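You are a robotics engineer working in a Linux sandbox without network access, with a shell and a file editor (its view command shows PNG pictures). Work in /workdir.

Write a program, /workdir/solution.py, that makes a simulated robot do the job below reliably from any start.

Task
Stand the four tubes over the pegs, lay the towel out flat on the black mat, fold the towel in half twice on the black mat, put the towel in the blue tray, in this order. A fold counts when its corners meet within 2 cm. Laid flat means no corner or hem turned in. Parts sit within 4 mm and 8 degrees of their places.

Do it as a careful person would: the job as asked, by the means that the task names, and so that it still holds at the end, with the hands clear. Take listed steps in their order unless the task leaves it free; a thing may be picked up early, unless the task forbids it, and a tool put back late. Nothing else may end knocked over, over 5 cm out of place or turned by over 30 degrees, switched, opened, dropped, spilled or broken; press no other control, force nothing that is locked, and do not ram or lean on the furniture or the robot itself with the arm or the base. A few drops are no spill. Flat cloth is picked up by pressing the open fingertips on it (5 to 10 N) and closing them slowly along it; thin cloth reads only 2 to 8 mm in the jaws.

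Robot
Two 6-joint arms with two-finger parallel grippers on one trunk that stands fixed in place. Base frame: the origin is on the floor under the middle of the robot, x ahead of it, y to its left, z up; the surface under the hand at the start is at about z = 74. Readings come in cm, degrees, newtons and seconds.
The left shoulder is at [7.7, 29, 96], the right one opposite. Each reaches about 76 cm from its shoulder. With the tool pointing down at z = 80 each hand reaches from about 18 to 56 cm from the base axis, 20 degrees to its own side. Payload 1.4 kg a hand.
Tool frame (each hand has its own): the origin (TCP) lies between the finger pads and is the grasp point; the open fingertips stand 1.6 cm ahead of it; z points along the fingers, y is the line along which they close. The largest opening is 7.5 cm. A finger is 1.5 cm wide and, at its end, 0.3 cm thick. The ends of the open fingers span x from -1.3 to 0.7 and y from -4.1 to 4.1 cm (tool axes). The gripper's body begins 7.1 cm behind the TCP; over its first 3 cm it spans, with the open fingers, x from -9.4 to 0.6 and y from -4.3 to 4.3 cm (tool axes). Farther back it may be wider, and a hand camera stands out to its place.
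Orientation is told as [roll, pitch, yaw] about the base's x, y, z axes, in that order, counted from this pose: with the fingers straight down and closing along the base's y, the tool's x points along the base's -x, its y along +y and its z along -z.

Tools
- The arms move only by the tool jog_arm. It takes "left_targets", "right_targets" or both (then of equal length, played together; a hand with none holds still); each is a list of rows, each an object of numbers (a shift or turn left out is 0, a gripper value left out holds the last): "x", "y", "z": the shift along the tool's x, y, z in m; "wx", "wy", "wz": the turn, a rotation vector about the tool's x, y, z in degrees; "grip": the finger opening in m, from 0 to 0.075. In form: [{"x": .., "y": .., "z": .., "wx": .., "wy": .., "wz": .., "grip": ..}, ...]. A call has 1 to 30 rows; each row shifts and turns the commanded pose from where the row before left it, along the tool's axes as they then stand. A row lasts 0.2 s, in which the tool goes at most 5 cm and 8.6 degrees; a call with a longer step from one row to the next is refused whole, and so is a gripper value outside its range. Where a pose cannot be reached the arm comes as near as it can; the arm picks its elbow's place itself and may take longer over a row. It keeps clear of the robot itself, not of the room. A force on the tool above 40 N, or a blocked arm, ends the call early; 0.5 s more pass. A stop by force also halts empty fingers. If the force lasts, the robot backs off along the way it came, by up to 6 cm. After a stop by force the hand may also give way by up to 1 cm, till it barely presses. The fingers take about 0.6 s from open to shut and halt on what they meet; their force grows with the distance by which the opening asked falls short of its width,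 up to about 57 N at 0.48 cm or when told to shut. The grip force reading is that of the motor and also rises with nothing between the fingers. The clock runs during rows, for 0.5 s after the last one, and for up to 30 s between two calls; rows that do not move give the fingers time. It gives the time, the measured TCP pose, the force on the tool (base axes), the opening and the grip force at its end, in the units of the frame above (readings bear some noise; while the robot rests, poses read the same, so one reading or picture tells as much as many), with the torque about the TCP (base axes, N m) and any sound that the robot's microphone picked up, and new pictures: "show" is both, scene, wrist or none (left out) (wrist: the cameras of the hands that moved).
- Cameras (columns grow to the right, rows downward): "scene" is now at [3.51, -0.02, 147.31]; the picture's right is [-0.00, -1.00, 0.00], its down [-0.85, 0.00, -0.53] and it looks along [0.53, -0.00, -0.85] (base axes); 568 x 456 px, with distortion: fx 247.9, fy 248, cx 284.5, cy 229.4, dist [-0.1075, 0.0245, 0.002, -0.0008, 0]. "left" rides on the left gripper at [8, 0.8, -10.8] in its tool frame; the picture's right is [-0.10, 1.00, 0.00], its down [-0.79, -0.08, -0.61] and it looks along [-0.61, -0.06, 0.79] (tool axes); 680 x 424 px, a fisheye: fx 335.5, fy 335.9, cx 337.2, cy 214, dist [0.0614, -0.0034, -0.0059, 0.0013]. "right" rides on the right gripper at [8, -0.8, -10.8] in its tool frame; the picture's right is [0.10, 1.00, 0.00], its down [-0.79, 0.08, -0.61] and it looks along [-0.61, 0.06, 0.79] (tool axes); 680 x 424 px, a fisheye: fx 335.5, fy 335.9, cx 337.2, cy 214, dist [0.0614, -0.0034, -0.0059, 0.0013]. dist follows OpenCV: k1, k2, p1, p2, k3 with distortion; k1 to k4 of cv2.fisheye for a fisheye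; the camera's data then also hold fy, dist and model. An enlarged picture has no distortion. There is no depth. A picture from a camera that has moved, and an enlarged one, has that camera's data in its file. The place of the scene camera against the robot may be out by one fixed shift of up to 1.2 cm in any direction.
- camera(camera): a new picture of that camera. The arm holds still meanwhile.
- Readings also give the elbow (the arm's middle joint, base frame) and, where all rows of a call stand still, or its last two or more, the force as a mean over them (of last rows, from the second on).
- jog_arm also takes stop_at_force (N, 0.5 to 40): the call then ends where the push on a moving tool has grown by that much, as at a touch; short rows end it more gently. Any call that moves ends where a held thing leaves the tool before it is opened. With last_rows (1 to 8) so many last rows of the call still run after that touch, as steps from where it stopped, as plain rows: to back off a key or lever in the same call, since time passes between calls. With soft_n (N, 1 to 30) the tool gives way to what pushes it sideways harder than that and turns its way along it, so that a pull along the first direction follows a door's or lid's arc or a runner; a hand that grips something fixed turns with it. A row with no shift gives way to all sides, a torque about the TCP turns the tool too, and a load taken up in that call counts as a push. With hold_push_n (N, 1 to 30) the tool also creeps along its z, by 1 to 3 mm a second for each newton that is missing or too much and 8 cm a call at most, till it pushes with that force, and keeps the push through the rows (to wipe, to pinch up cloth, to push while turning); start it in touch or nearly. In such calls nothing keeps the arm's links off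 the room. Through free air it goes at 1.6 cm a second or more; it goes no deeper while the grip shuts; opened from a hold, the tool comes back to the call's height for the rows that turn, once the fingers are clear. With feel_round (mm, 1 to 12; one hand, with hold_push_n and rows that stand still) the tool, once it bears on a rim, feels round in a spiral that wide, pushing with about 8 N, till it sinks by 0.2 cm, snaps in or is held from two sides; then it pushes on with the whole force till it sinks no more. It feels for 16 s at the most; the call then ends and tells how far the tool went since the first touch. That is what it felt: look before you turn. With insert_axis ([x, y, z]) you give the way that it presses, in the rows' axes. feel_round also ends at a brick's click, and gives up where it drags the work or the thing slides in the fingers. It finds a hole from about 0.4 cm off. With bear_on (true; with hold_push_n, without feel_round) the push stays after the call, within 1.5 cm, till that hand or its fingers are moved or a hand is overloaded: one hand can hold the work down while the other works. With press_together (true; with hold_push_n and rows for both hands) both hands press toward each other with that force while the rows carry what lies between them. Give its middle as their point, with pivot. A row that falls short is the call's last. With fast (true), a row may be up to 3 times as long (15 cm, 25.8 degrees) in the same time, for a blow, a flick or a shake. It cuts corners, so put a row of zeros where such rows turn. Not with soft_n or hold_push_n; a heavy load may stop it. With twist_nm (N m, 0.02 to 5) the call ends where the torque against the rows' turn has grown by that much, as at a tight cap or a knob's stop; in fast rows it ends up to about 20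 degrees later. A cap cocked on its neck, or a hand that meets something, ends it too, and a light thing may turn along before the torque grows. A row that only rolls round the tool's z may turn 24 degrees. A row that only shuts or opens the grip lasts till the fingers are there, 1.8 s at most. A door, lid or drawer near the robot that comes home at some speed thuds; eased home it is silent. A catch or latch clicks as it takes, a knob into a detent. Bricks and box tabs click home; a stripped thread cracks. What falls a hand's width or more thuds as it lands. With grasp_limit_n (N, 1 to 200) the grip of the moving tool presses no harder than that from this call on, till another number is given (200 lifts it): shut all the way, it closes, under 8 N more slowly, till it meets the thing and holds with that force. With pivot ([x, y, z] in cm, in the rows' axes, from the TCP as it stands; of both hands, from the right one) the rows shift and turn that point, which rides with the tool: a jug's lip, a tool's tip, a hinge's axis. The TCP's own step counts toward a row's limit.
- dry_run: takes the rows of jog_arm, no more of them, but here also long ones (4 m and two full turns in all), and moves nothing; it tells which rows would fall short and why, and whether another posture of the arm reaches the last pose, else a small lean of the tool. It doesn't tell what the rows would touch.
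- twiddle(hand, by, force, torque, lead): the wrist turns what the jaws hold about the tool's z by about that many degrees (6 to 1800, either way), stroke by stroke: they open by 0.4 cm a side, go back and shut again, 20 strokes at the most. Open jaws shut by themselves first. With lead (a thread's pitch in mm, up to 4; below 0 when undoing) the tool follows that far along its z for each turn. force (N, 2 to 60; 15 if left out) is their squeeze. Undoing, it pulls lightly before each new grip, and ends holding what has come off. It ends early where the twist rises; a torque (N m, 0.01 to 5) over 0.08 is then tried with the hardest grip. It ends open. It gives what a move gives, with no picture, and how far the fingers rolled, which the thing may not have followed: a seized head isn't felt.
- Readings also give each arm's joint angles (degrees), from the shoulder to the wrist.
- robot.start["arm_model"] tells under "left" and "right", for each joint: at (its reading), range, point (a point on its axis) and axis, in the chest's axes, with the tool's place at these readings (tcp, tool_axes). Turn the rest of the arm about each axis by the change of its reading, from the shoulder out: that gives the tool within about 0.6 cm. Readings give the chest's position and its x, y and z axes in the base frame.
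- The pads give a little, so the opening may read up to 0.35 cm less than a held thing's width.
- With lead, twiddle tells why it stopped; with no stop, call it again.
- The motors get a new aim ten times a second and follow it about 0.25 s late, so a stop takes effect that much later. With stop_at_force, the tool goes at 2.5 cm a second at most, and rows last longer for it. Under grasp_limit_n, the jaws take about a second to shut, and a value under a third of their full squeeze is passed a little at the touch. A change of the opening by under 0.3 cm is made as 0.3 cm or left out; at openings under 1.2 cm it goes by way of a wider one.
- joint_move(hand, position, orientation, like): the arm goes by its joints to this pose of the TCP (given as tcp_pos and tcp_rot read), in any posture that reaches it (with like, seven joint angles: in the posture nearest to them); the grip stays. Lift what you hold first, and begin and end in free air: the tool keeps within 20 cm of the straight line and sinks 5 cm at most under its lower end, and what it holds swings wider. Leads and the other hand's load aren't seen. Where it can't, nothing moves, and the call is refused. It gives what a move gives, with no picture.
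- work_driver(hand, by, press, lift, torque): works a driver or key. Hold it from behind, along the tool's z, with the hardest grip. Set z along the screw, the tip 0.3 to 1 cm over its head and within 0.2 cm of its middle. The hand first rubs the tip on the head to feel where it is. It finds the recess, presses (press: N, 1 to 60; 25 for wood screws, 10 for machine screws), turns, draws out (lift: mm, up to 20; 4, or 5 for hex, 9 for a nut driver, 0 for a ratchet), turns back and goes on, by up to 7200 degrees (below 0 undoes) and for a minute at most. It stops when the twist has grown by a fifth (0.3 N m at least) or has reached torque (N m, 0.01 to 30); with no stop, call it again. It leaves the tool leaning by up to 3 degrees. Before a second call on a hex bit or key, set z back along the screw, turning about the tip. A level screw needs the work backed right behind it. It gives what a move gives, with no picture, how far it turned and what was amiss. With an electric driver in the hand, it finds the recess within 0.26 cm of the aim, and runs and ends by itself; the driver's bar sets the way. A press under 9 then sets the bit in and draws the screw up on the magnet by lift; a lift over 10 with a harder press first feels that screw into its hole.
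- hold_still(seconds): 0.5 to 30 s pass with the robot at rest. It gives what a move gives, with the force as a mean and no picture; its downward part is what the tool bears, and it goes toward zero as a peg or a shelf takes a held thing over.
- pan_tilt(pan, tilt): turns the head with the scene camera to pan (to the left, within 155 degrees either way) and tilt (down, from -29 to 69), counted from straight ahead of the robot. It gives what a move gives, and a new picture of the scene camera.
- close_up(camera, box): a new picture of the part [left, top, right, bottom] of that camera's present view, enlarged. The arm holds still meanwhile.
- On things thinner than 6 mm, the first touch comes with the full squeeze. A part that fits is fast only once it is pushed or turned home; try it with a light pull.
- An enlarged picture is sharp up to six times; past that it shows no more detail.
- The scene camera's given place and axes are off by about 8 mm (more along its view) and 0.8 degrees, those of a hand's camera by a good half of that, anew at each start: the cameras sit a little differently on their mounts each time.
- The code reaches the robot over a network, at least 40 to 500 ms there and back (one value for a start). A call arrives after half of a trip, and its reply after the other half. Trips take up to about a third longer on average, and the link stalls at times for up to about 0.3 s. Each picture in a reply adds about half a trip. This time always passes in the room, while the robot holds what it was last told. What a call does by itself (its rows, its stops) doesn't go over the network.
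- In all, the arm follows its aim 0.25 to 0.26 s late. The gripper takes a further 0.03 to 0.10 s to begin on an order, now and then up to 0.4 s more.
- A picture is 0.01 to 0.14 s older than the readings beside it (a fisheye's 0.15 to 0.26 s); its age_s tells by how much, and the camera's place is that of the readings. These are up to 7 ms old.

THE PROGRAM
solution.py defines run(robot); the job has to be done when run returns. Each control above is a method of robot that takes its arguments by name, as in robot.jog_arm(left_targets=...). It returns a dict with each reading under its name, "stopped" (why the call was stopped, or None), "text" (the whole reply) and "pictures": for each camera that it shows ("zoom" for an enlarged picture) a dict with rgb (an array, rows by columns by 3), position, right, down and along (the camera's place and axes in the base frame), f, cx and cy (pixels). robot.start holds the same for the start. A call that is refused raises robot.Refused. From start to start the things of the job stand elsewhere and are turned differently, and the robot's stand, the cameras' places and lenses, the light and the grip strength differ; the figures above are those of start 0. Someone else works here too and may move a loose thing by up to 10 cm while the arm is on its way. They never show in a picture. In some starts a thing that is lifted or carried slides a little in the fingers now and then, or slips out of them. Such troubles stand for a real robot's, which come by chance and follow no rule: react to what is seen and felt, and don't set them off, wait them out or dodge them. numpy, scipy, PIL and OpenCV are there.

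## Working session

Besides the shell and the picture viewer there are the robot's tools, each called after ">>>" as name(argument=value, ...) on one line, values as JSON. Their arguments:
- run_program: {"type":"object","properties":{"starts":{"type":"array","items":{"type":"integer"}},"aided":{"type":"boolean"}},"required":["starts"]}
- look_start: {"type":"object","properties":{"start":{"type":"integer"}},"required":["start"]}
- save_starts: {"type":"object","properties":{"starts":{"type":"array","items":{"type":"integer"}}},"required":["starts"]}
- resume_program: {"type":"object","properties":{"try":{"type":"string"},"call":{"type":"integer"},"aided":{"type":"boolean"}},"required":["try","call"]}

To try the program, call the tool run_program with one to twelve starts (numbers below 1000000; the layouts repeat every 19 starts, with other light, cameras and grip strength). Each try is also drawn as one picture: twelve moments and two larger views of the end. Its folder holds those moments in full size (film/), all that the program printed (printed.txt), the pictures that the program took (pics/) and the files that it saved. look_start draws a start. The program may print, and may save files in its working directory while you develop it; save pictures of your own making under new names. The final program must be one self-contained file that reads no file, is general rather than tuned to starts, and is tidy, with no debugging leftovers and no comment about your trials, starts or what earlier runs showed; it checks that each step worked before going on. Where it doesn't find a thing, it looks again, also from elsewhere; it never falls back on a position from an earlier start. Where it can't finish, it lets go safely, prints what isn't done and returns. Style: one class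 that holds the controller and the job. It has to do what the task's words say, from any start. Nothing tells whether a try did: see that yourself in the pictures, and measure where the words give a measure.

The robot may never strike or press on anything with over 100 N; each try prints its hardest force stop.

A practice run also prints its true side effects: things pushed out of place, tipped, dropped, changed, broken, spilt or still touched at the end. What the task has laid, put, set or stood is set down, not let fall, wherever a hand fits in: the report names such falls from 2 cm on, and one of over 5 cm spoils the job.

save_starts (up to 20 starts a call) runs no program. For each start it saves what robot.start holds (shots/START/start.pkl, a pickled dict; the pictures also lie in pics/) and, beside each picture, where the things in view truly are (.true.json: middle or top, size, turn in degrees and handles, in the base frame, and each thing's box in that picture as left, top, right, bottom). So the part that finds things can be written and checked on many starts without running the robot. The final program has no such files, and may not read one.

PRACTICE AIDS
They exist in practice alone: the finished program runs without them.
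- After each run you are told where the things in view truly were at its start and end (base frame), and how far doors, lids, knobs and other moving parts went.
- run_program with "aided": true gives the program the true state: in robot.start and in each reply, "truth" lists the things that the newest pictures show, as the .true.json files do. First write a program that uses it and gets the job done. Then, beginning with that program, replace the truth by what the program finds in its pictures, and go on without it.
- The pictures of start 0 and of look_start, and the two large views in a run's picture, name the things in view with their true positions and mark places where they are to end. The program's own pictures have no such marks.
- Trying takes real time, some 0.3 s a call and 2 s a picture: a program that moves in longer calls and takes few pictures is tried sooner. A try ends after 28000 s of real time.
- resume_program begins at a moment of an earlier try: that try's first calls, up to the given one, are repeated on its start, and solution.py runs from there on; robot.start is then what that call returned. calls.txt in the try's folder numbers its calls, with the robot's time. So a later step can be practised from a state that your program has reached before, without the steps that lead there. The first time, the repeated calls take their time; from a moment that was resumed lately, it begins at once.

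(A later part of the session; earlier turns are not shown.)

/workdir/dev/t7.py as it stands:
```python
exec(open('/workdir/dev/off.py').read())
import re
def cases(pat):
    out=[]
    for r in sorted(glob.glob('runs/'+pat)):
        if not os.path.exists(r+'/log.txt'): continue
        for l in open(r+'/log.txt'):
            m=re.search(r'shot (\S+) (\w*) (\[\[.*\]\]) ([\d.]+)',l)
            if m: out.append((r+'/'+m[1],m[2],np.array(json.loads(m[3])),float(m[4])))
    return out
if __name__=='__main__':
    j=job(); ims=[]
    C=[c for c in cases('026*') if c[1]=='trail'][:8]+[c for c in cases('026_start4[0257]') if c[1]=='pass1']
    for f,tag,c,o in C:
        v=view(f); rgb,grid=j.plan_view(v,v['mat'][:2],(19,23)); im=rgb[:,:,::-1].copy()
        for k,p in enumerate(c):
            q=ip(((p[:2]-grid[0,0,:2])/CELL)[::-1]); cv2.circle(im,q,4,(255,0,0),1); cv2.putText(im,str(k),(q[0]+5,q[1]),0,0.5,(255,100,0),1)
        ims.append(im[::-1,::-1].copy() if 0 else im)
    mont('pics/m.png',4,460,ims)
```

```bash
cd /workdir && cut -c1-330 runs/130_start127/log.txt | tail -15; cat runs/130_start127/printed.txt | tail -5; ls runs/130_start127/v | tail -12; cat dev/fshow.sh dev/mont.py; grep -n "def close_look" -A32 src/d_cam.py; grep -n "def tints" -A22 src/*.py
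```

```text
    j.tag='see'; folds(j,j.spread_towel())
                         ~~~~~~~~~~~~~~^^
  File "solution.py", line 1410, in spread_towel
    misses = 0 if self.lay_anew(plan, misses) else misses + 1
                  ~~~~~~~~~~~~~^^^^^^^^^^^^^^
  File "solution.py", line 1377, in lay_anew
    self.fetch_towel()
    ~~~~~~~~~~~~~~~~^^
  File "solution.py", line 1332, in fetch_towel
    spot = self.find_heap() + [-2, 0, 0] + self.dice.uniform(-2, 2, 3) * [1, 1, 0]
           ~~~~~~~~~~~~~~^^
  File "solution.py", line 1076, in find_heap
    raise Unfinished("the towel was not found")
<run_path>.Unfinished: the towel was not found

while spreading the towel: the fingers got no hold of the towel
CRASH Unfinished('the towel was not found')
0059_scene_z.pkl
0059_scene_z.png
0060_scene_z.pkl
0060_scene_z.png
0084_scene_z.pkl
0084_scene_z.png
0085_scene_z.pkl
0085_scene_z.png
0088_scene_z.pkl
0088_scene_z.png
0091_scene_z.pkl
0091_scene_z.png
#!/bin/bash
# fshow.sh cols width run... : all zoom pictures of runs
cd /workdir; c=$1; w=$2; shift; shift; F=""
for r in "$@"; do F="$F $(ls runs/${r}_*/v/*_z.png)"; echo "== $r"; grep "SCOOP\|TR\|TIP\|WIDTHS\|CRASH\|Error\|DOWN\|SHUT\|DRAG\|MOVED\|SAVED" runs/${r}_*/log.txt | cut -d']' -f2- | cut -c1-260 | sed 's/, /,/g'; done
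python3 dev/mont.py pics/m.png $c $w $F
import sys,cv2,numpy as np,os
# usage: mont.py out cols width files...
def mont(out,cols,w,files,label=True):
    ims=[]
    for f in files:
        im=cv2.imread(f) if isinstance(f,str) else f
        im=cv2.resize(im,(w,int(im.shape[0]*w/im.shape[1])),interpolation=cv2.INTER_AREA if w<im.shape[1] else cv2.INTER_CUBIC)
        if label and isinstance(f,str):
            parts=f.split('/'); t=(parts[1].replace('_start',':')+' ' if parts[0]=='runs' else '')+parts[-1][:-4]
            cv2.putText(im,t,(3,13),0,0.42,(0,0,0),3);cv2.putText(im,t,(3,13),0,0.42,(0,255,255),1)
        ims.append(im)
    rows=[]
    for i in range(0,len(ims),cols):
        r=ims[i:i+cols];h=max(x.shape[0] for x in r)
        row=np.zeros((h,w*cols,3),np.uint8)
        for j,x in enumerate(r): row[:x.shape[0],j*w:(j+1)*w]=x
        rows.append(row)
    cv2.imwrite(out,np.vstack(rows))
if __name__=='__main__':
    mont(sys.argv[1],int(sys.argv[2]),int(sys.argv[3]),sys.argv[4:])
70:    def close_look(self, view, points):
71-        """An enlarged picture, from the camera of a whole view, that takes in the points."""
72-        height, width = view["rgb"].shape[:2]
73-        pixels = self.project(view, points)
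74-        middle = (pixels.min(0) + pixels.max(0)) / 2
75-        half = np.maximum(np.ptp(pixels, axis=0) / 2, 30)
76-        low, high = np.maximum(middle - half, 0), np.minimum(middle + half, [width, height])
77-        return self.look(view["camera"], [*low, *high])
78-
79-    @staticmethod
80-    def tints(rgb, blur=1.0):
81-        """Brightness, and the log ratios of green to red and of green to blue."""
82-        r, g, b = np.moveaxis(cv2.GaussianBlur(np.maximum(rgb, 0), (0, 0), blur) + 4, -1, 0)
83-        return g, np.log(g / r), np.log(g / b)
84-
85-    def table_and_grey(self, rgb):
86-        light, over_red, over_blue = self.tints(rgb)
87-        green = over_red + over_blue
88-        table = (green > 0.24) & (over_red > 0.1) & (over_blue > 0.02)
89-        grey = (np.abs(green) < 0.16) & (np.abs(over_red - over_blue) < 0.3) & (light < 2.1 * GREY)
90-        return ndimage.binary_opening(table), ndimage.binary_opening(grey)
91-
92-    def table_top(self, view):
93-        """Where a picture shows the table's green, and all that lies within its outline."""
94-        table = self.largest(self.table_and_grey(view["rgb"])[0])
95-        within = np.zeros(table.shape, np.uint8)
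96-        if table.any():
97-            cv2.fillConvexPoly(within, cv2.convexHull(np.argwhere(table)[:, ::-1].copy()), 1)
98-        return table, within > 0
99-
100-    # --------------------------------------------------------------- calibration
101-
102-    def mat_corners(self, mat=None, grow=0.0):
src/d_cam.py:80:    def tints(rgb, blur=1.0):
src/d_cam.py-81-        """Brightness, and the log ratios of green to red and of green to blue."""
src/d_cam.py-82-        r, g, b = np.moveaxis(cv2.GaussianBlur(np.maximum(rgb, 0), (0, 0), blur) + 4, -1, 0)
src/d_cam.py-83-        return g, np.log(g / r), np.log(g / b)
src/d_cam.py-84-
src/d_cam.py-85-    def table_and_grey(self, rgb):
src/d_cam.py-86-        light, over_red, over_blue = self.tints(rgb)
src/d_cam.py-87-        green = over_red + over_blue
src/d_cam.py-88-        table = (green > 0.24) & (over_red > 0.1) & (over_blue > 0.02)
src/d_cam.py-89-        grey = (np.abs(green) < 0.16) & (np.abs(over_red - over_blue) < 0.3) & (light < 2.1 * GREY)
src/d_cam.py-90-        return ndimage.binary_opening(table), ndimage.binary_opening(grey)
src/d_cam.py-91-
src/d_cam.py-92-    def table_top(self, view):
src/d_cam.py-93-        """Where a picture shows the table's green, and all that lies within its outline."""
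src/d_cam.py-94-        table = self.largest(self.table_and_grey(view["rgb"])[0])
src/d_cam.py-95-        within = np.zeros(table.shape, np.uint8)
src/d_cam.py-96-        if table.any():
src/d_cam.py-97-            cv2.fillConvexPoly(within, cv2.convexHull(np.argwhere(table)[:, ::-1].copy()), 1)
src/d_cam.py-98-        return table, within > 0
src/d_cam.py-99-
src/d_cam.py-100-    # --------------------------------------------------------------- calibration
src/d_cam.py-101-
src/d_cam.py-102-    def mat_corners(self, mat=None, grow=0.0):
```

```bash
cd /workdir && V=runs/130_start127/v; python3 dev/mont.py pics/m.png 3 600 $V/0059_scene_z.png $V/0060_scene_z.png $V/0085_scene_z.png runs/130_start121/v/$(ls runs/130_start121/v | grep png | sed -n 1p) $(ls runs/130_start121/v/*.png | tail -14); cut -c1-250 runs/130_start121/log.txt | tail -42 | head -30
```

```text
[424 t=717.9 rt=1615] corners 231 []
[425 t=721.4 rt=1616] ODD jog_arm {'left hand out of reach, approached as far as the arm can': 'row 13 (row 13: the arm would meet the other arm; short by 0.5 cm and 1.0 degrees)'}
[434 t=738.2 rt=1684] ODD jog_arm {'right hand out of reach, approached as far as the arm can': 'row 3 (row 3: the arm would meet the other arm; short by 1.0 cm and 0.0 degrees)'}
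[435 t=739.0 rt=1689] PINCH True room 3.2 at [27.46  4.3  74.3 ] left tip [27.97  5.16 76.32] err [-0.23  0.36  0.18] z [ 0.02  0.02 -1.  ] x [-0.43  0.9   0.01] F [-0.6 -0.9 -4.5] w 0.32 g 37.6
[435 t=739.0 rt=1689] PINCH True room 0.8 at [ 35.93 -10.17  74.3 ] right tip [36.39 -8.73 77.27] err [-0.08  0.45  0.72] z [-0.5   0.1  -0.86] x [-0.85  0.11  0.51] F [-7.5 -3.4 -0.3] w 0.18 g 27.5
[438 t=747.5 rt=1727] MARK hung 19.13500242177722
[447 t=772.0 rt=1814] shot v/0447_scene_z see [[26.8, 25.2, 78.7], [23.7, 30.6, 82.2], [21.0, 23.4, 82.6], [18.9, 30.8, 77.7]] 0.13 [7.14 7.7  9.12 9.73]
[447 t=772.0 rt=1814] corners 2 []
[449 t=774.6 rt=1826] ODD jog_arm {'left hand out of reach, approached as far as the arm can': "row 7 (row 7: the arm would meet the robot's body; short by 0.4 cm and 1.0 degrees)"}
[450 t=775.5 rt=1829] BLOCKED a pose was out of reach
[457 t=783.8 rt=1863] shot v/0457_scene_z see [[27.0, 24.3, 74.1], [24.6, 30.1, 74.5], [20.8, 19.2, 72.8], [22.0, 29.9, 68.8]] 0.18 [ 6.29 11.64 11.48  9.19]
[457 t=783.8 rt=1863] corners 25 [([22.8, 21.0], np.float64(1.9), np.float64(0.2))]
[459 t=786.2 rt=1871] ODD jog_arm {'left hand out of reach, approached as far as the arm can': "row 6 (row 6: the arm would meet the robot's body; short by 2.6 cm and 6.0 degrees)"}
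[460 t=787.1 rt=1874] BLOCKED a pose was out of reach
[467 t=795.1 rt=1893] shot v/0467_scene_z see [[27.0, 24.3, 74.1], [24.6, 30.1, 74.5], [20.8, 19.2, 72.8], [22.0, 29.9, 68.8]] 0.18 [ 6.29 11.64 11.48  9.19]
[467 t=795.1 rt=1893] corners 25 [([22.8, 21.0], np.float64(1.9), np.float64(0.2))]
[483 t=813.6 rt=1920] BLOCKED the fingers got no hold of the towel
[490 t=821.5 rt=1927] shot v/0490_scene_z see [[9.1, 27.8, 0.4], [6.0, 32.2, 2.0], [20.0, 22.9, 1.8], [26.7, 39.8, 3.5]] 0.32 [ 5.62 16.84 18.22 21.58]
[490 t=821.5 rt=1927] corners 0 []
[499 t=831.8 rt=1937] CRASH Traceback (most recent call last):
  File "solution.py", line 1586, in run
    try: main(j)
         ~~~~^^^
  File "solution.py", line 1615, in bench
    try: once(j)
         ~~~~^^^
  File "solution.py", line 1610, in once
    j.tag='see'; folds(j,j.spread_towel())
                         ~~~~~~~~~~~~~~^^
  File "solution.py", line 1410, in spread_towel
```

View /workdir/pics/m.png

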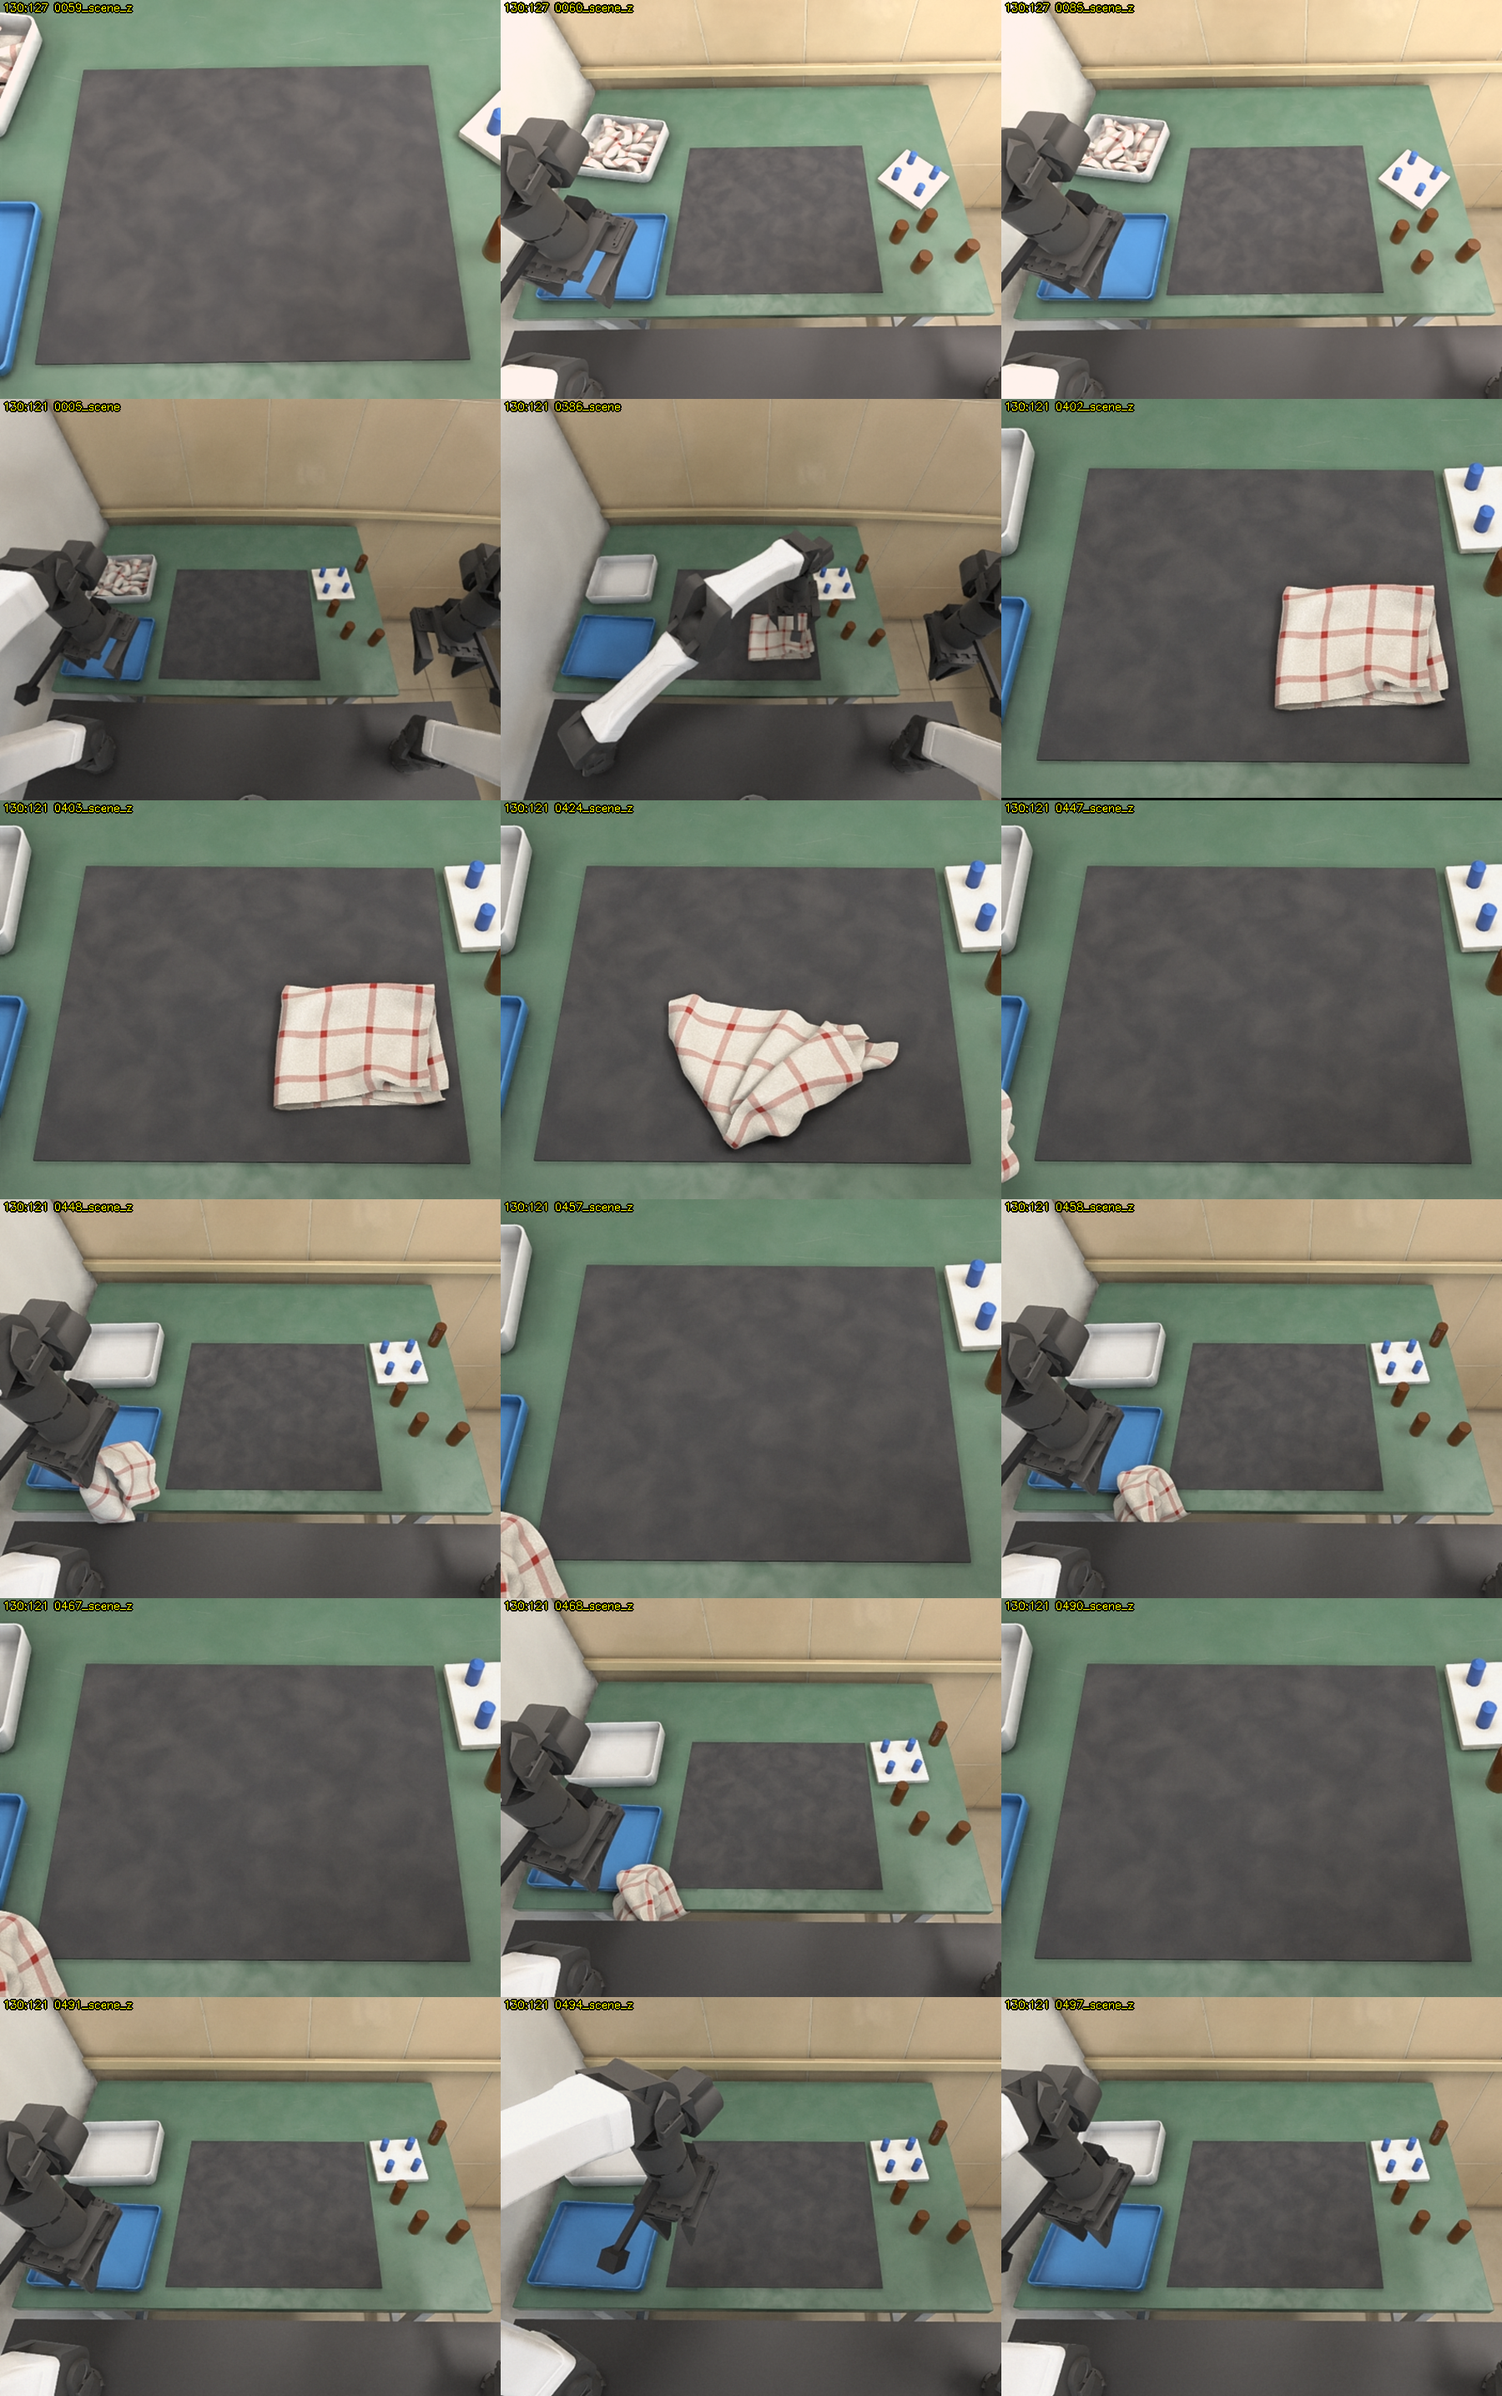

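```bash
cd /workdir && cat dev/plans.py dev/off.py; python3 dev/mont.py pics/m.png 6 330 $(ls runs/130_start120/v/*_z.png | sed -n 5,18p) $(ls runs/130_start123/v/*_z.png | sed -n 11,26p)
```

```text
exec(open('/workdir/dev/t7.py').read().split("if __name__")[0])
# plans.py pattern cols width [tag regex] : plan views of logged shots
ims=[]
for f,tag,c,o in cases(sys.argv[1]):
    if len(sys.argv)>4 and not re.fullmatch(sys.argv[4],tag): continue
    v=view(f); j=job(); j.mat=v['mat']
    plan=j.towel_plan(v,j.mat[:2]+[3,0],j.mat[3:]+[6,2.5],MAT_Z+0.3)
    im=draw_plan(plan,[],c if c.size else None)[60:].copy(); cv2.putText(im,f.split('/')[1][:3]+'/'+f.split('/')[1][9:]+f' {tag} {o}',(3,16),0,0.6,(0,255,255),1); ims.append(im)
mont('pics/m.png',int(sys.argv[2]),int(sys.argv[3]),ims)
import sys,glob,json,os,pickle; sys.path.insert(0,'/workdir/dev'); os.chdir('/workdir')
from mont import mont
exec(''.join(open(f).read() for f in sorted(glob.glob('src/*.py'))))
np.set_printoptions(precision=2, suppress=True, linewidth=200)
class R_: start={}
def job(run=None,name='cal'):
    j=Job(R_())
    if run: j.__dict__.update(pickle.load(open(f'runs/{run}/state_{name}.pkl','rb')))
    return j
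def view(f):
    f=f[:-4] if f.endswith(('.png','.pkl')) else f
    v=pickle.load(open(f+'.pkl','rb')); v['rgb']=cv2.imread(f+'.png')[:,:,::-1].copy(); v['name']=f
    if 'gain' not in v:
        o=sorted(glob.glob(os.path.dirname(f)+'/*_'+v['camera']+'.png'))
        if o:
            w=pickle.load(open(o[0][:-4]+'.pkl','rb')); w['rgb']=cv2.imread(o[0])[:,:,::-1]; v['gain']=GREY/job().own_grey(w)
        else: v['gain']=GREY/np.median(v['rgb'][v['rgb'].max(-1)<110],0)
    v['rgb']=(v['rgb']*v['gain']).astype(np.float32); return v
def truth(i):
    d={}
    for c in ['scene','left','right']:
        for o in json.load(open(f'/workdir/shots/{i%19}/pics/000_{c}.true.json'))['things']:
            o=dict(o);o.pop('box',None); d[json.dumps(o)]=o
    T={}
    for o in d.values(): T.setdefault(o['name'],[]).append(o)
    return T
def bgr(v): return np.clip(v['rgb'][:,:,::-1],0,255).astype(np.uint8).copy()
def draw_plan(plan,corners=(),true=None,text=''):
    im=bgr(plan)[::-1,::-1].copy(); H,W=im.shape[:2]; P=lambda p: ip((W-1-(p[1]-plan['grid'][0,0,1])/CELL,H-1-(p[0]-plan['grid'][0,0,0])/CELL))
    cv2.drawContours(im,cv2.findContours(plan['cloth'][::-1,::-1].astype(np.uint8),cv2.RETR_LIST,cv2.CHAIN_APPROX_NONE)[0],-1,(0,160,0),1)
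    for p in ([] if true is None else true): cv2.circle(im,P(p),4,(255,0,0),1)
    for c in corners:
        cv2.line(im,P(c['tip']),P(c['tip']+5*c['edges'][0]),(0,255,255),2); cv2.line(im,P(c['tip']),P(c['tip']+2.5*c['edges'][1]),(255,255,0),2)
        cv2.putText(im,f"{c['doubt']:.1f}/{c['missing']:.1f}",tuple(np.add(P(c['tip']),(-30,-6)).tolist()),0,0.5,(255,0,255),1)
    cv2.putText(im,text,(3,14),0,0.5,(0,255,255),1); return im
def ip(p): return tuple(int(round(float(x))) for x in p)
```

View /workdir/pics/m.png

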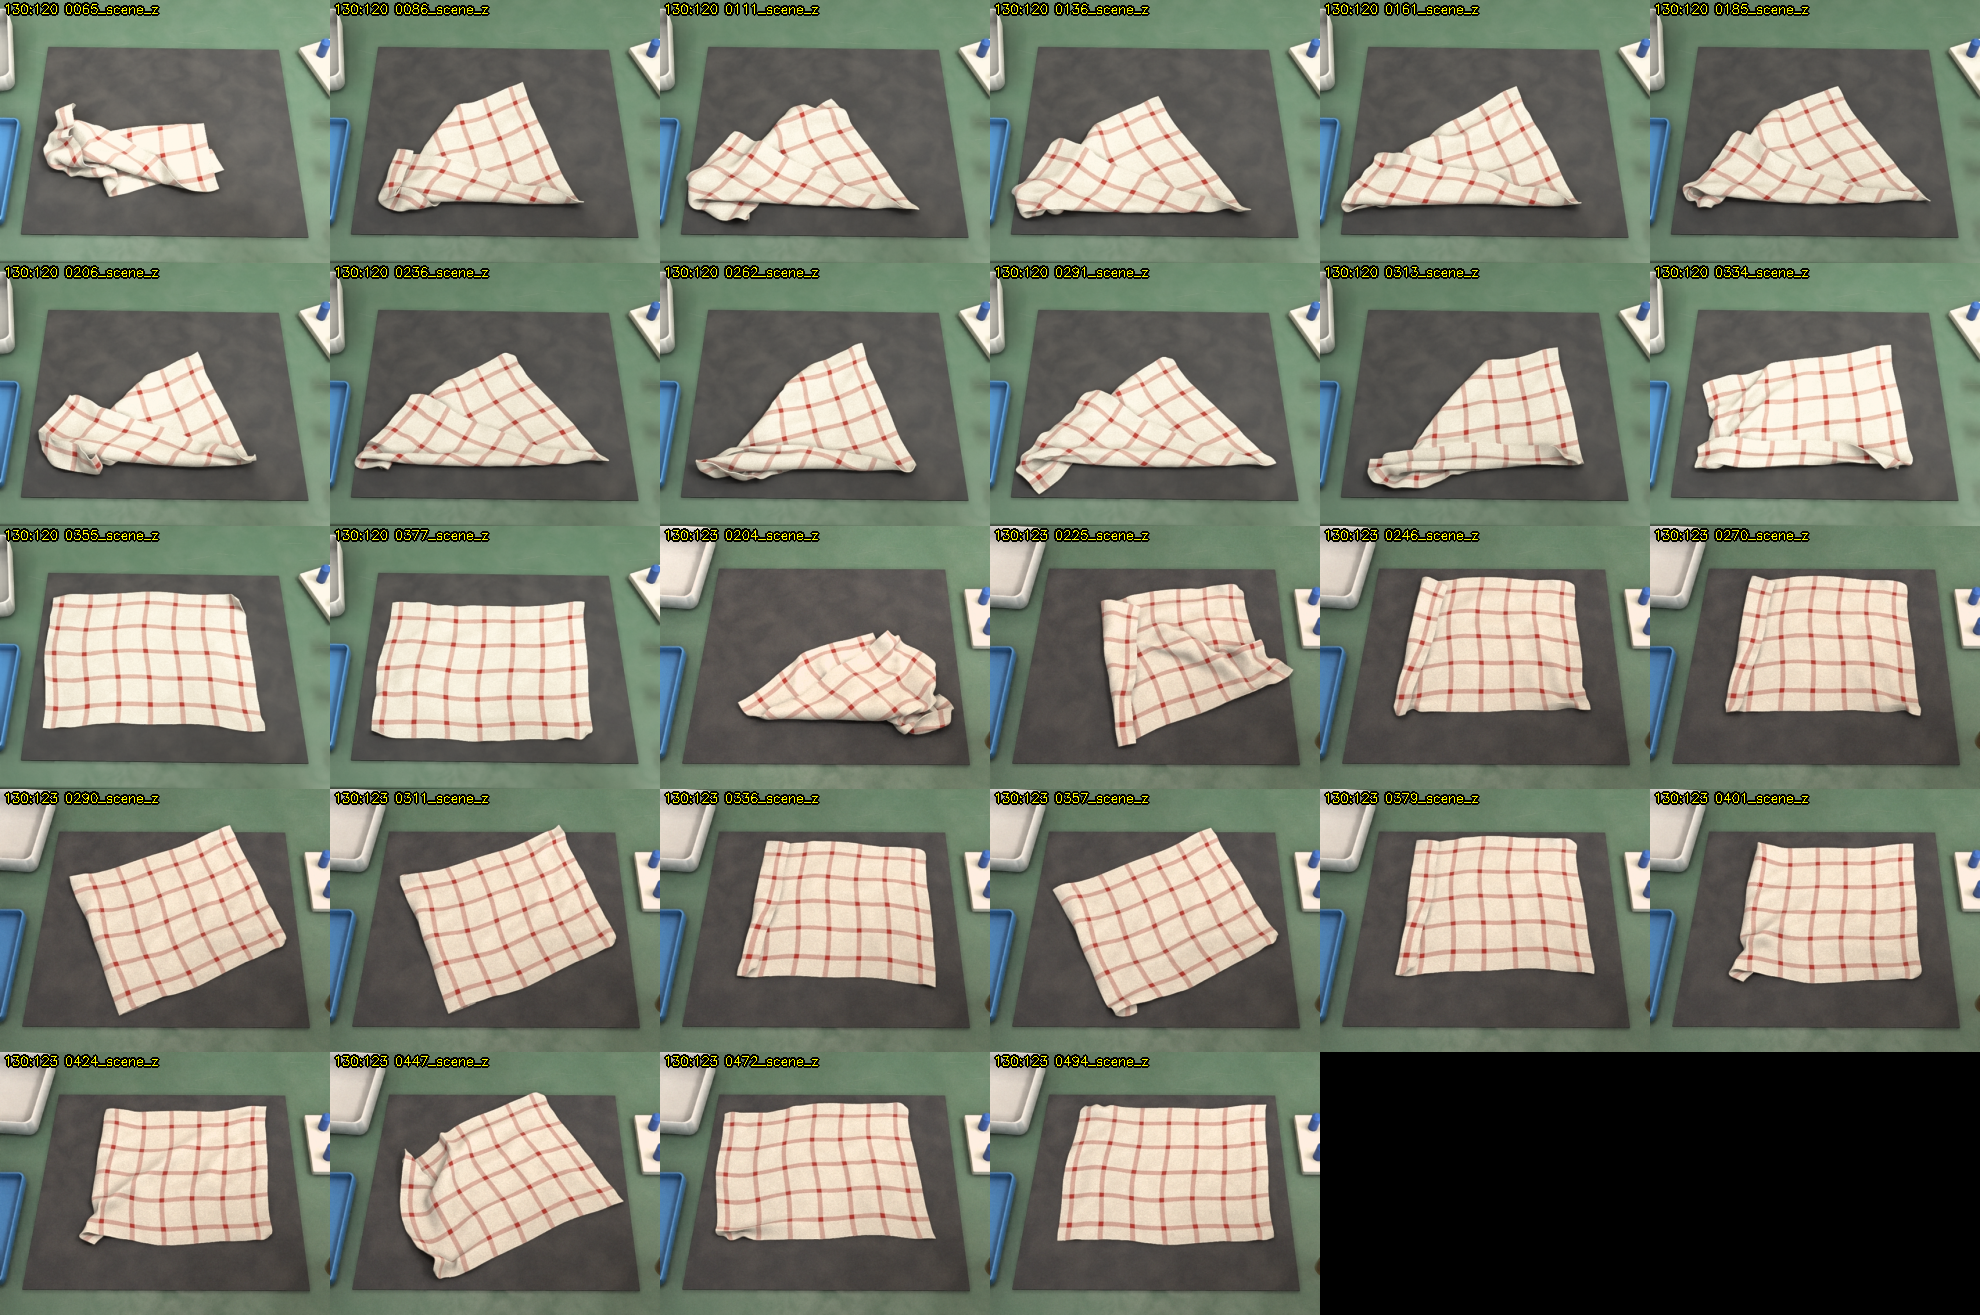

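```bash
cd /workdir && ls runs/130_start124; sed -n 58,80p runs/130_start124/calls.txt | cut -c1-220; grep -n "BLOCKED\|ODD" runs/130_start12[3-6]/log.txt runs/130_start131/log.txt | cut -c1-260 | head -50
```

```text
calls.txt
film
film.png
log.txt
pics
printed.txt
solution.py
state_cal.pkl
state_flat0.pkl
state_flat1.pkl
state_flat2.pkl
state_fold10.pkl
state_fold11.pkl
state_fold12.pkl
state_fold20.pkl
state_fold21.pkl
state_fold22.pkl
v
58 76.0 s close_up
59 76.6 s close_up
60 76.8 s close_up
61 80.5 s jog_arm
62 82.1 s jog_arm
63 82.9 s jog_arm
64 84.1 s jog_arm
65 85.0 s jog_arm
66 86.0 s jog_arm
67 86.8 s jog_arm
68 87.6 s jog_arm
69 88.5 s jog_arm
70 89.3 s jog_arm
71 90.5 s jog_arm
72 91.7 s jog_arm
73 92.7 s jog_arm
74 93.5 s jog_arm
75 94.9 s jog_arm
76 95.9 s jog_arm
77 97.7 s jog_arm
78 98.7 s jog_arm
79 99.7 s jog_arm
80 103.3 s jog_arm
runs/130_start123/log.txt:13:[107 t=185.5 rt=398] ODD jog_arm {'stopped': 'stopped in row 7 (left hand): the held thing left the tool; the commanded pose is now the measured one', 'stopped in row 7 (left hand)': 'the held thing left the tool; the commanded pos
runs/130_start123/log.txt:26:[153 t=295.8 rt=745] ODD jog_arm {'stopped': 'stopped in row 8 (left hand): the held thing left the tool; the commanded pose is now the measured one', 'stopped in row 8 (left hand)': 'the held thing left the tool; the commanded pos
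runs/130_start123/log.txt:27:[155 t=297.7 rt=749] BLOCKED stopped in row 8 (left hand): the held thing left the tool; the commanded pose is now the measured one
runs/130_start123/log.txt:35:[195 t=391.9 rt=1010] ODD jog_arm {'stopped': 'stopped in row 4 (right hand): the held thing left the tool; the commanded pose is now the measured one', 'stopped in row 4 (right hand)': 'the held thing left the tool; the commanded 
runs/130_start123/log.txt:36:[197 t=393.7 rt=1016] BLOCKED stopped in row 4 (right hand): the held thing left the tool; the commanded pose is now the measured one
runs/130_start123/log.txt:49:[253 t=520.0 rt=1332] ODD jog_arm {'stopped': 'stopped in row 3 (right hand): the held thing left the tool; the commanded pose is now the measured one', 'stopped in row 3 (right hand)': 'the held thing left the tool; the commanded 
runs/130_start123/log.txt:60:[298 t=617.5 rt=1520] ODD jog_arm {'stopped': 'stopped in row 8 (left hand): the held thing left the tool; the commanded pose is now the measured one', 'stopped in row 8 (left hand)': 'the held thing left the tool; the commanded po
runs/130_start123/log.txt:61:[302 t=622.6 rt=1533] ODD jog_arm {'stopped': 'stopped in row 3 (right hand): the held thing left the tool; the commanded pose is now the measured one', 'stopped in row 3 (right hand)': 'the held thing left the tool; the commanded 
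runs/130_start123/log.txt:62:[304 t=624.5 rt=1537] BLOCKED stopped in row 3 (right hand): the held thing left the tool; the commanded pose is now the measured one
runs/130_start123/log.txt:65:[319 t=657.1 rt=1586] ODD jog_arm {'stopped': 'stopped in row 7 (right hand): the held thing left the tool; the commanded pose is now the measured one', 'stopped in row 7 (right hand)': 'the held thing left the tool; the commanded 
runs/130_start123/log.txt:86:[409 t=863.6 rt=2039] ODD jog_arm {'stopped': 'stopped in row 7 (right hand): the held thing left the tool; the commanded pose is now the measured one', 'stopped in row 7 (right hand)': 'the held thing left the tool; the commanded 
runs/130_start123/log.txt:89:[415 t=872.5 rt=2058] ODD jog_arm {'stopped': 'stopped in row 8 (left hand): the force on the tool passed its limit at 40 N (the readings are from after the stop); the commanded pose is now the measured one', 'stopped in row 8 (lef
runs/130_start123/log.txt:90:[417 t=874.4 rt=2062] BLOCKED stopped in row 8 (left hand): the force on the tool passed its limit at 40 N (the readings are from after the stop); the commanded pose is now the measured one
runs/130_start123/log.txt:93:[430 t=901.7 rt=2108] ODD jog_arm {'stopped': 'stopped in row 6 (right hand): the held thing left the tool; the commanded pose is now the measured one', 'stopped in row 6 (right hand)': 'the held thing left the tool; the commanded 
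runs/130_start123/log.txt:99:[455 t=956.9 rt=2198] ODD jog_arm {'stopped': 'stopped in row 4 (left hand): the held thing left the tool; the commanded pose is now the measured one', 'stopped in row 4 (left hand)': 'the held thing left the tool; the commanded po
runs/130_start124/log.txt:5:[77 t=97.7 rt=152] BLOCKED the fingers got no hold of the towel
runs/130_start124/log.txt:21:[158 t=254.3 rt=612] ODD jog_arm {'stopped': 'stopped in row 6 (left hand): the held thing left the tool; the commanded pose is now the measured one', 'stopped in row 6 (left hand)': 'the held thing left the tool; the commanded pos
runs/130_start124/log.txt:43:[274 t=452.4 rt=1048] ODD jog_arm {'stopped': 'stopped in row 2 (left hand): the held thing left the tool; the commanded pose is now the measured one', 'stopped in row 2 (left hand)': 'the held thing left the tool; the commanded po
runs/130_start124/log.txt:97:[534 t=886.1 rt=2088] ODD jog_arm {'stopped': 'stopped in row 9 (left hand): the held thing left the tool; the commanded pose is now the measured one', 'stopped in row 9 (left hand)': 'the held thing left the tool; the commanded po
runs/130_start124/log.txt:108:[586 t=987.1 rt=2287] ODD jog_arm {'stopped': 'stopped in row 8 (right hand): the held thing left the tool; the commanded pose is now the measured one', 'stopped in row 8 (right hand)': 'the held thing left the tool; the commanded
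runs/130_start124/log.txt:128:[680 t=1140.9 rt=2544] ODD jog_arm {'stopped': 'stopped in row 2 (right hand): the held thing left the tool; the commanded pose is now the measured one', 'stopped in row 2 (right hand)': 'the held thing left the tool; the commande
runs/130_start125/log.txt:5:[77 t=132.9 rt=200] BLOCKED the fingers got no hold of the towel
runs/130_start125/log.txt:11:[113 t=202.6 rt=369] ODD jog_arm {'stopped': 'stopped in row 7 (left hand): the held thing left the tool; the commanded pose is now the measured one', 'stopped in row 7 (left hand)': 'the held thing left the tool; the commanded pos
runs/130_start125/log.txt:17:[140 t=274.9 rt=628] ODD jog_arm {'stopped': 'stopped in row 7 (left hand): the held thing left the tool; the commanded pose is now the measured one', 'stopped in row 7 (left hand)': 'the held thing left the tool; the commanded pos
runs/130_start125/log.txt:23:[166 t=334.3 rt=810] ODD jog_arm {'stopped': 'stopped in row 5 (right hand): the held thing left the tool; the commanded pose is now the measured one', 'stopped in row 5 (right hand)': 'the held thing left the tool; the commanded p
runs/130_start125/log.txt:36:[229 t=477.4 rt=1136] ODD jog_arm {'stopped': 'stopped in row 6 (right hand): the held thing left the tool; the commanded pose is now the measured one', 'stopped in row 6 (right hand)': 'the held thing left the tool; the commanded 
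runs/130_start125/log.txt:42:[252 t=536.5 rt=1293] ODD jog_arm {'stopped': 'stopped in row 9 (right hand): the held thing left the tool; the commanded pose is now the measured one', 'stopped in row 9 (right hand)': 'the held thing left the tool; the commanded 
runs/130_start125/log.txt:68:[381 t=781.5 rt=1810] ODD jog_arm {'left hand out of reach, approached as far as the arm can': 'row 15 (row 15: the arm would meet the other arm; short by 0.6 cm and 0.0 degrees)'}
runs/130_start125/log.txt:69:[383 t=784.5 rt=1812] BLOCKED a pose was out of reach
runs/130_start125/log.txt:87:[457 t=983.9 rt=2232] ODD jog_arm {'stopped': 'stopped in row 8 (right hand): the held thing left the tool; the commanded pose is now the measured one', 'stopped in row 8 (right hand)': 'the held thing left the tool; the commanded 
runs/130_start126/log.txt:6:[67 t=110.7 rt=174] ODD jog_arm {'stopped': 'stopped in row 6 (left hand): the held thing left the tool; the commanded pose is now the measured one', 'stopped in row 6 (left hand)': 'the held thing left the tool; the commanded pose 
runs/130_start126/log.txt:7:[68 t=111.7 rt=175] BLOCKED stopped in row 6 (left hand): the held thing left the tool; the commanded pose is now the measured one
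runs/130_start126/log.txt:10:[94 t=148.5 rt=226] BLOCKED the fingers got no hold of the towel
runs/130_start126/log.txt:14:[123 t=197.3 rt=345] ODD jog_arm {'stopped': 'stopped in row 6 (left hand): the held thing left the tool; the commanded pose is now the measured one', 'stopped in row 6 (left hand)': 'the held thing left the tool; the commanded pos
runs/130_start126/log.txt:15:[124 t=198.3 rt=346] BLOCKED stopped in row 6 (left hand): the held thing left the tool; the commanded pose is now the measured one
runs/130_start126/log.txt:18:[139 t=224.9 rt=417] ODD jog_arm {'stopped': 'stopped in row 9 (left hand): the held thing left the tool; the commanded pose is now the measured one', 'stopped in row 9 (left hand)': 'the held thing left the tool; the commanded pos
runs/130_start126/log.txt:39:[229 t=434.6 rt=1064] ODD jog_arm {'stopped': 'stopped in row 4 (left hand): the held thing left the tool; the commanded pose is now the measured one', 'stopped in row 4 (left hand)': 'the held thing left the tool; the commanded po
runs/130_start126/log.txt:60:[330 t=662.3 rt=1651] ODD jog_arm {'stopped': 'stopped in row 6 (left hand): the held thing left the tool; the commanded pose is now the measured one', 'stopped in row 6 (left hand)': 'the held thing left the tool; the commanded po
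runs/130_start126/log.txt:66:[354 t=716.0 rt=1793] ODD jog_arm {'stopped': 'stopped in row 2 (right hand): the held thing left the tool; the commanded pose is now the measured one', 'stopped in row 2 (right hand)': 'the held thing left the tool; the commanded 
runs/130_start126/log.txt:96:[503 t=1036.2 rt=2393] ODD jog_arm {'stopped': 'stopped in row 9 (right hand): the held thing left the tool; the commanded pose is now the measured one', 'stopped in row 9 (right hand)': 'the held thing left the tool; the commanded
runs/130_start126/log.txt:102:[527 t=1088.4 rt=2467] ODD jog_arm {'stopped': 'stopped in row 6 (left hand): the held thing left the tool; the commanded pose is now the measured one', 'stopped in row 6 (left hand)': 'the held thing left the tool; the commanded 
runs/130_start131/log.txt:8:[89 t=131.1 rt=256] ODD jog_arm {'stopped': 'stopped in row 4 (left hand): the held thing left the tool; the commanded pose is now the measured one', 'stopped in row 4 (left hand)': 'the held thing left the tool; the commanded pose 
runs/130_start131/log.txt:9:[91 t=132.8 rt=262] BLOCKED stopped in row 4 (left hand): the held thing left the tool; the commanded pose is now the measured one
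runs/130_start131/log.txt:12:[105 t=163.6 rt=350] ODD jog_arm {'stopped': 'stopped in row 8 (right hand): the held thing left the tool; the commanded pose is now the measured one', 'stopped in row 8 (right hand)': 'the held thing left the tool; the commanded p
runs/130_start131/log.txt:23:[154 t=260.8 rt=670] ODD jog_arm {'stopped': 'stopped in row 8 (left hand): the held thing left the tool; the commanded pose is now the measured one', 'stopped in row 8 (left hand)': 'the held thing left the tool; the commanded pos
runs/130_start131/log.txt:29:[177 t=308.8 rt=825] ODD jog_arm {'stopped': 'stopped in row 9 (left hand): the held thing left the tool; the commanded pose is now the measured one', 'stopped in row 9 (left hand)': 'the held thing left the tool; the commanded pos
runs/130_start131/log.txt:46:[253 t=437.8 rt=1138] ODD jog_arm {'right hand out of reach, approached as far as the arm can': "row 1 (row 1: the arm can't take that pose from this posture; short by 0.0 cm and 3.0 degrees)"}
runs/130_start131/log.txt:54:[280 t=480.8 rt=1226] ODD jog_arm {'stopped': 'stopped in row 3 (left hand): the force on the tool passed its limit at 40 N (the readings are from after the stop); the commanded pose is now the measured one', 'stopped in row 3 (lef
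runs/130_start131/log.txt:55:[282 t=482.6 rt=1229] BLOCKED stopped in row 3 (left hand): the force on the tool passed its limit at 40 N (the readings are from after the stop); the commanded pose is now the measured one
runs/130_start131/log.txt:76:[352 t=594.1 rt=1393] ODD jog_arm {'stopped': 'stopped in row 3 (left hand): the force on the tool passed its limit at 40 N (the readings are from after the stop); the commanded pose is now the measured one', 'stopped in row 3 (lef
```

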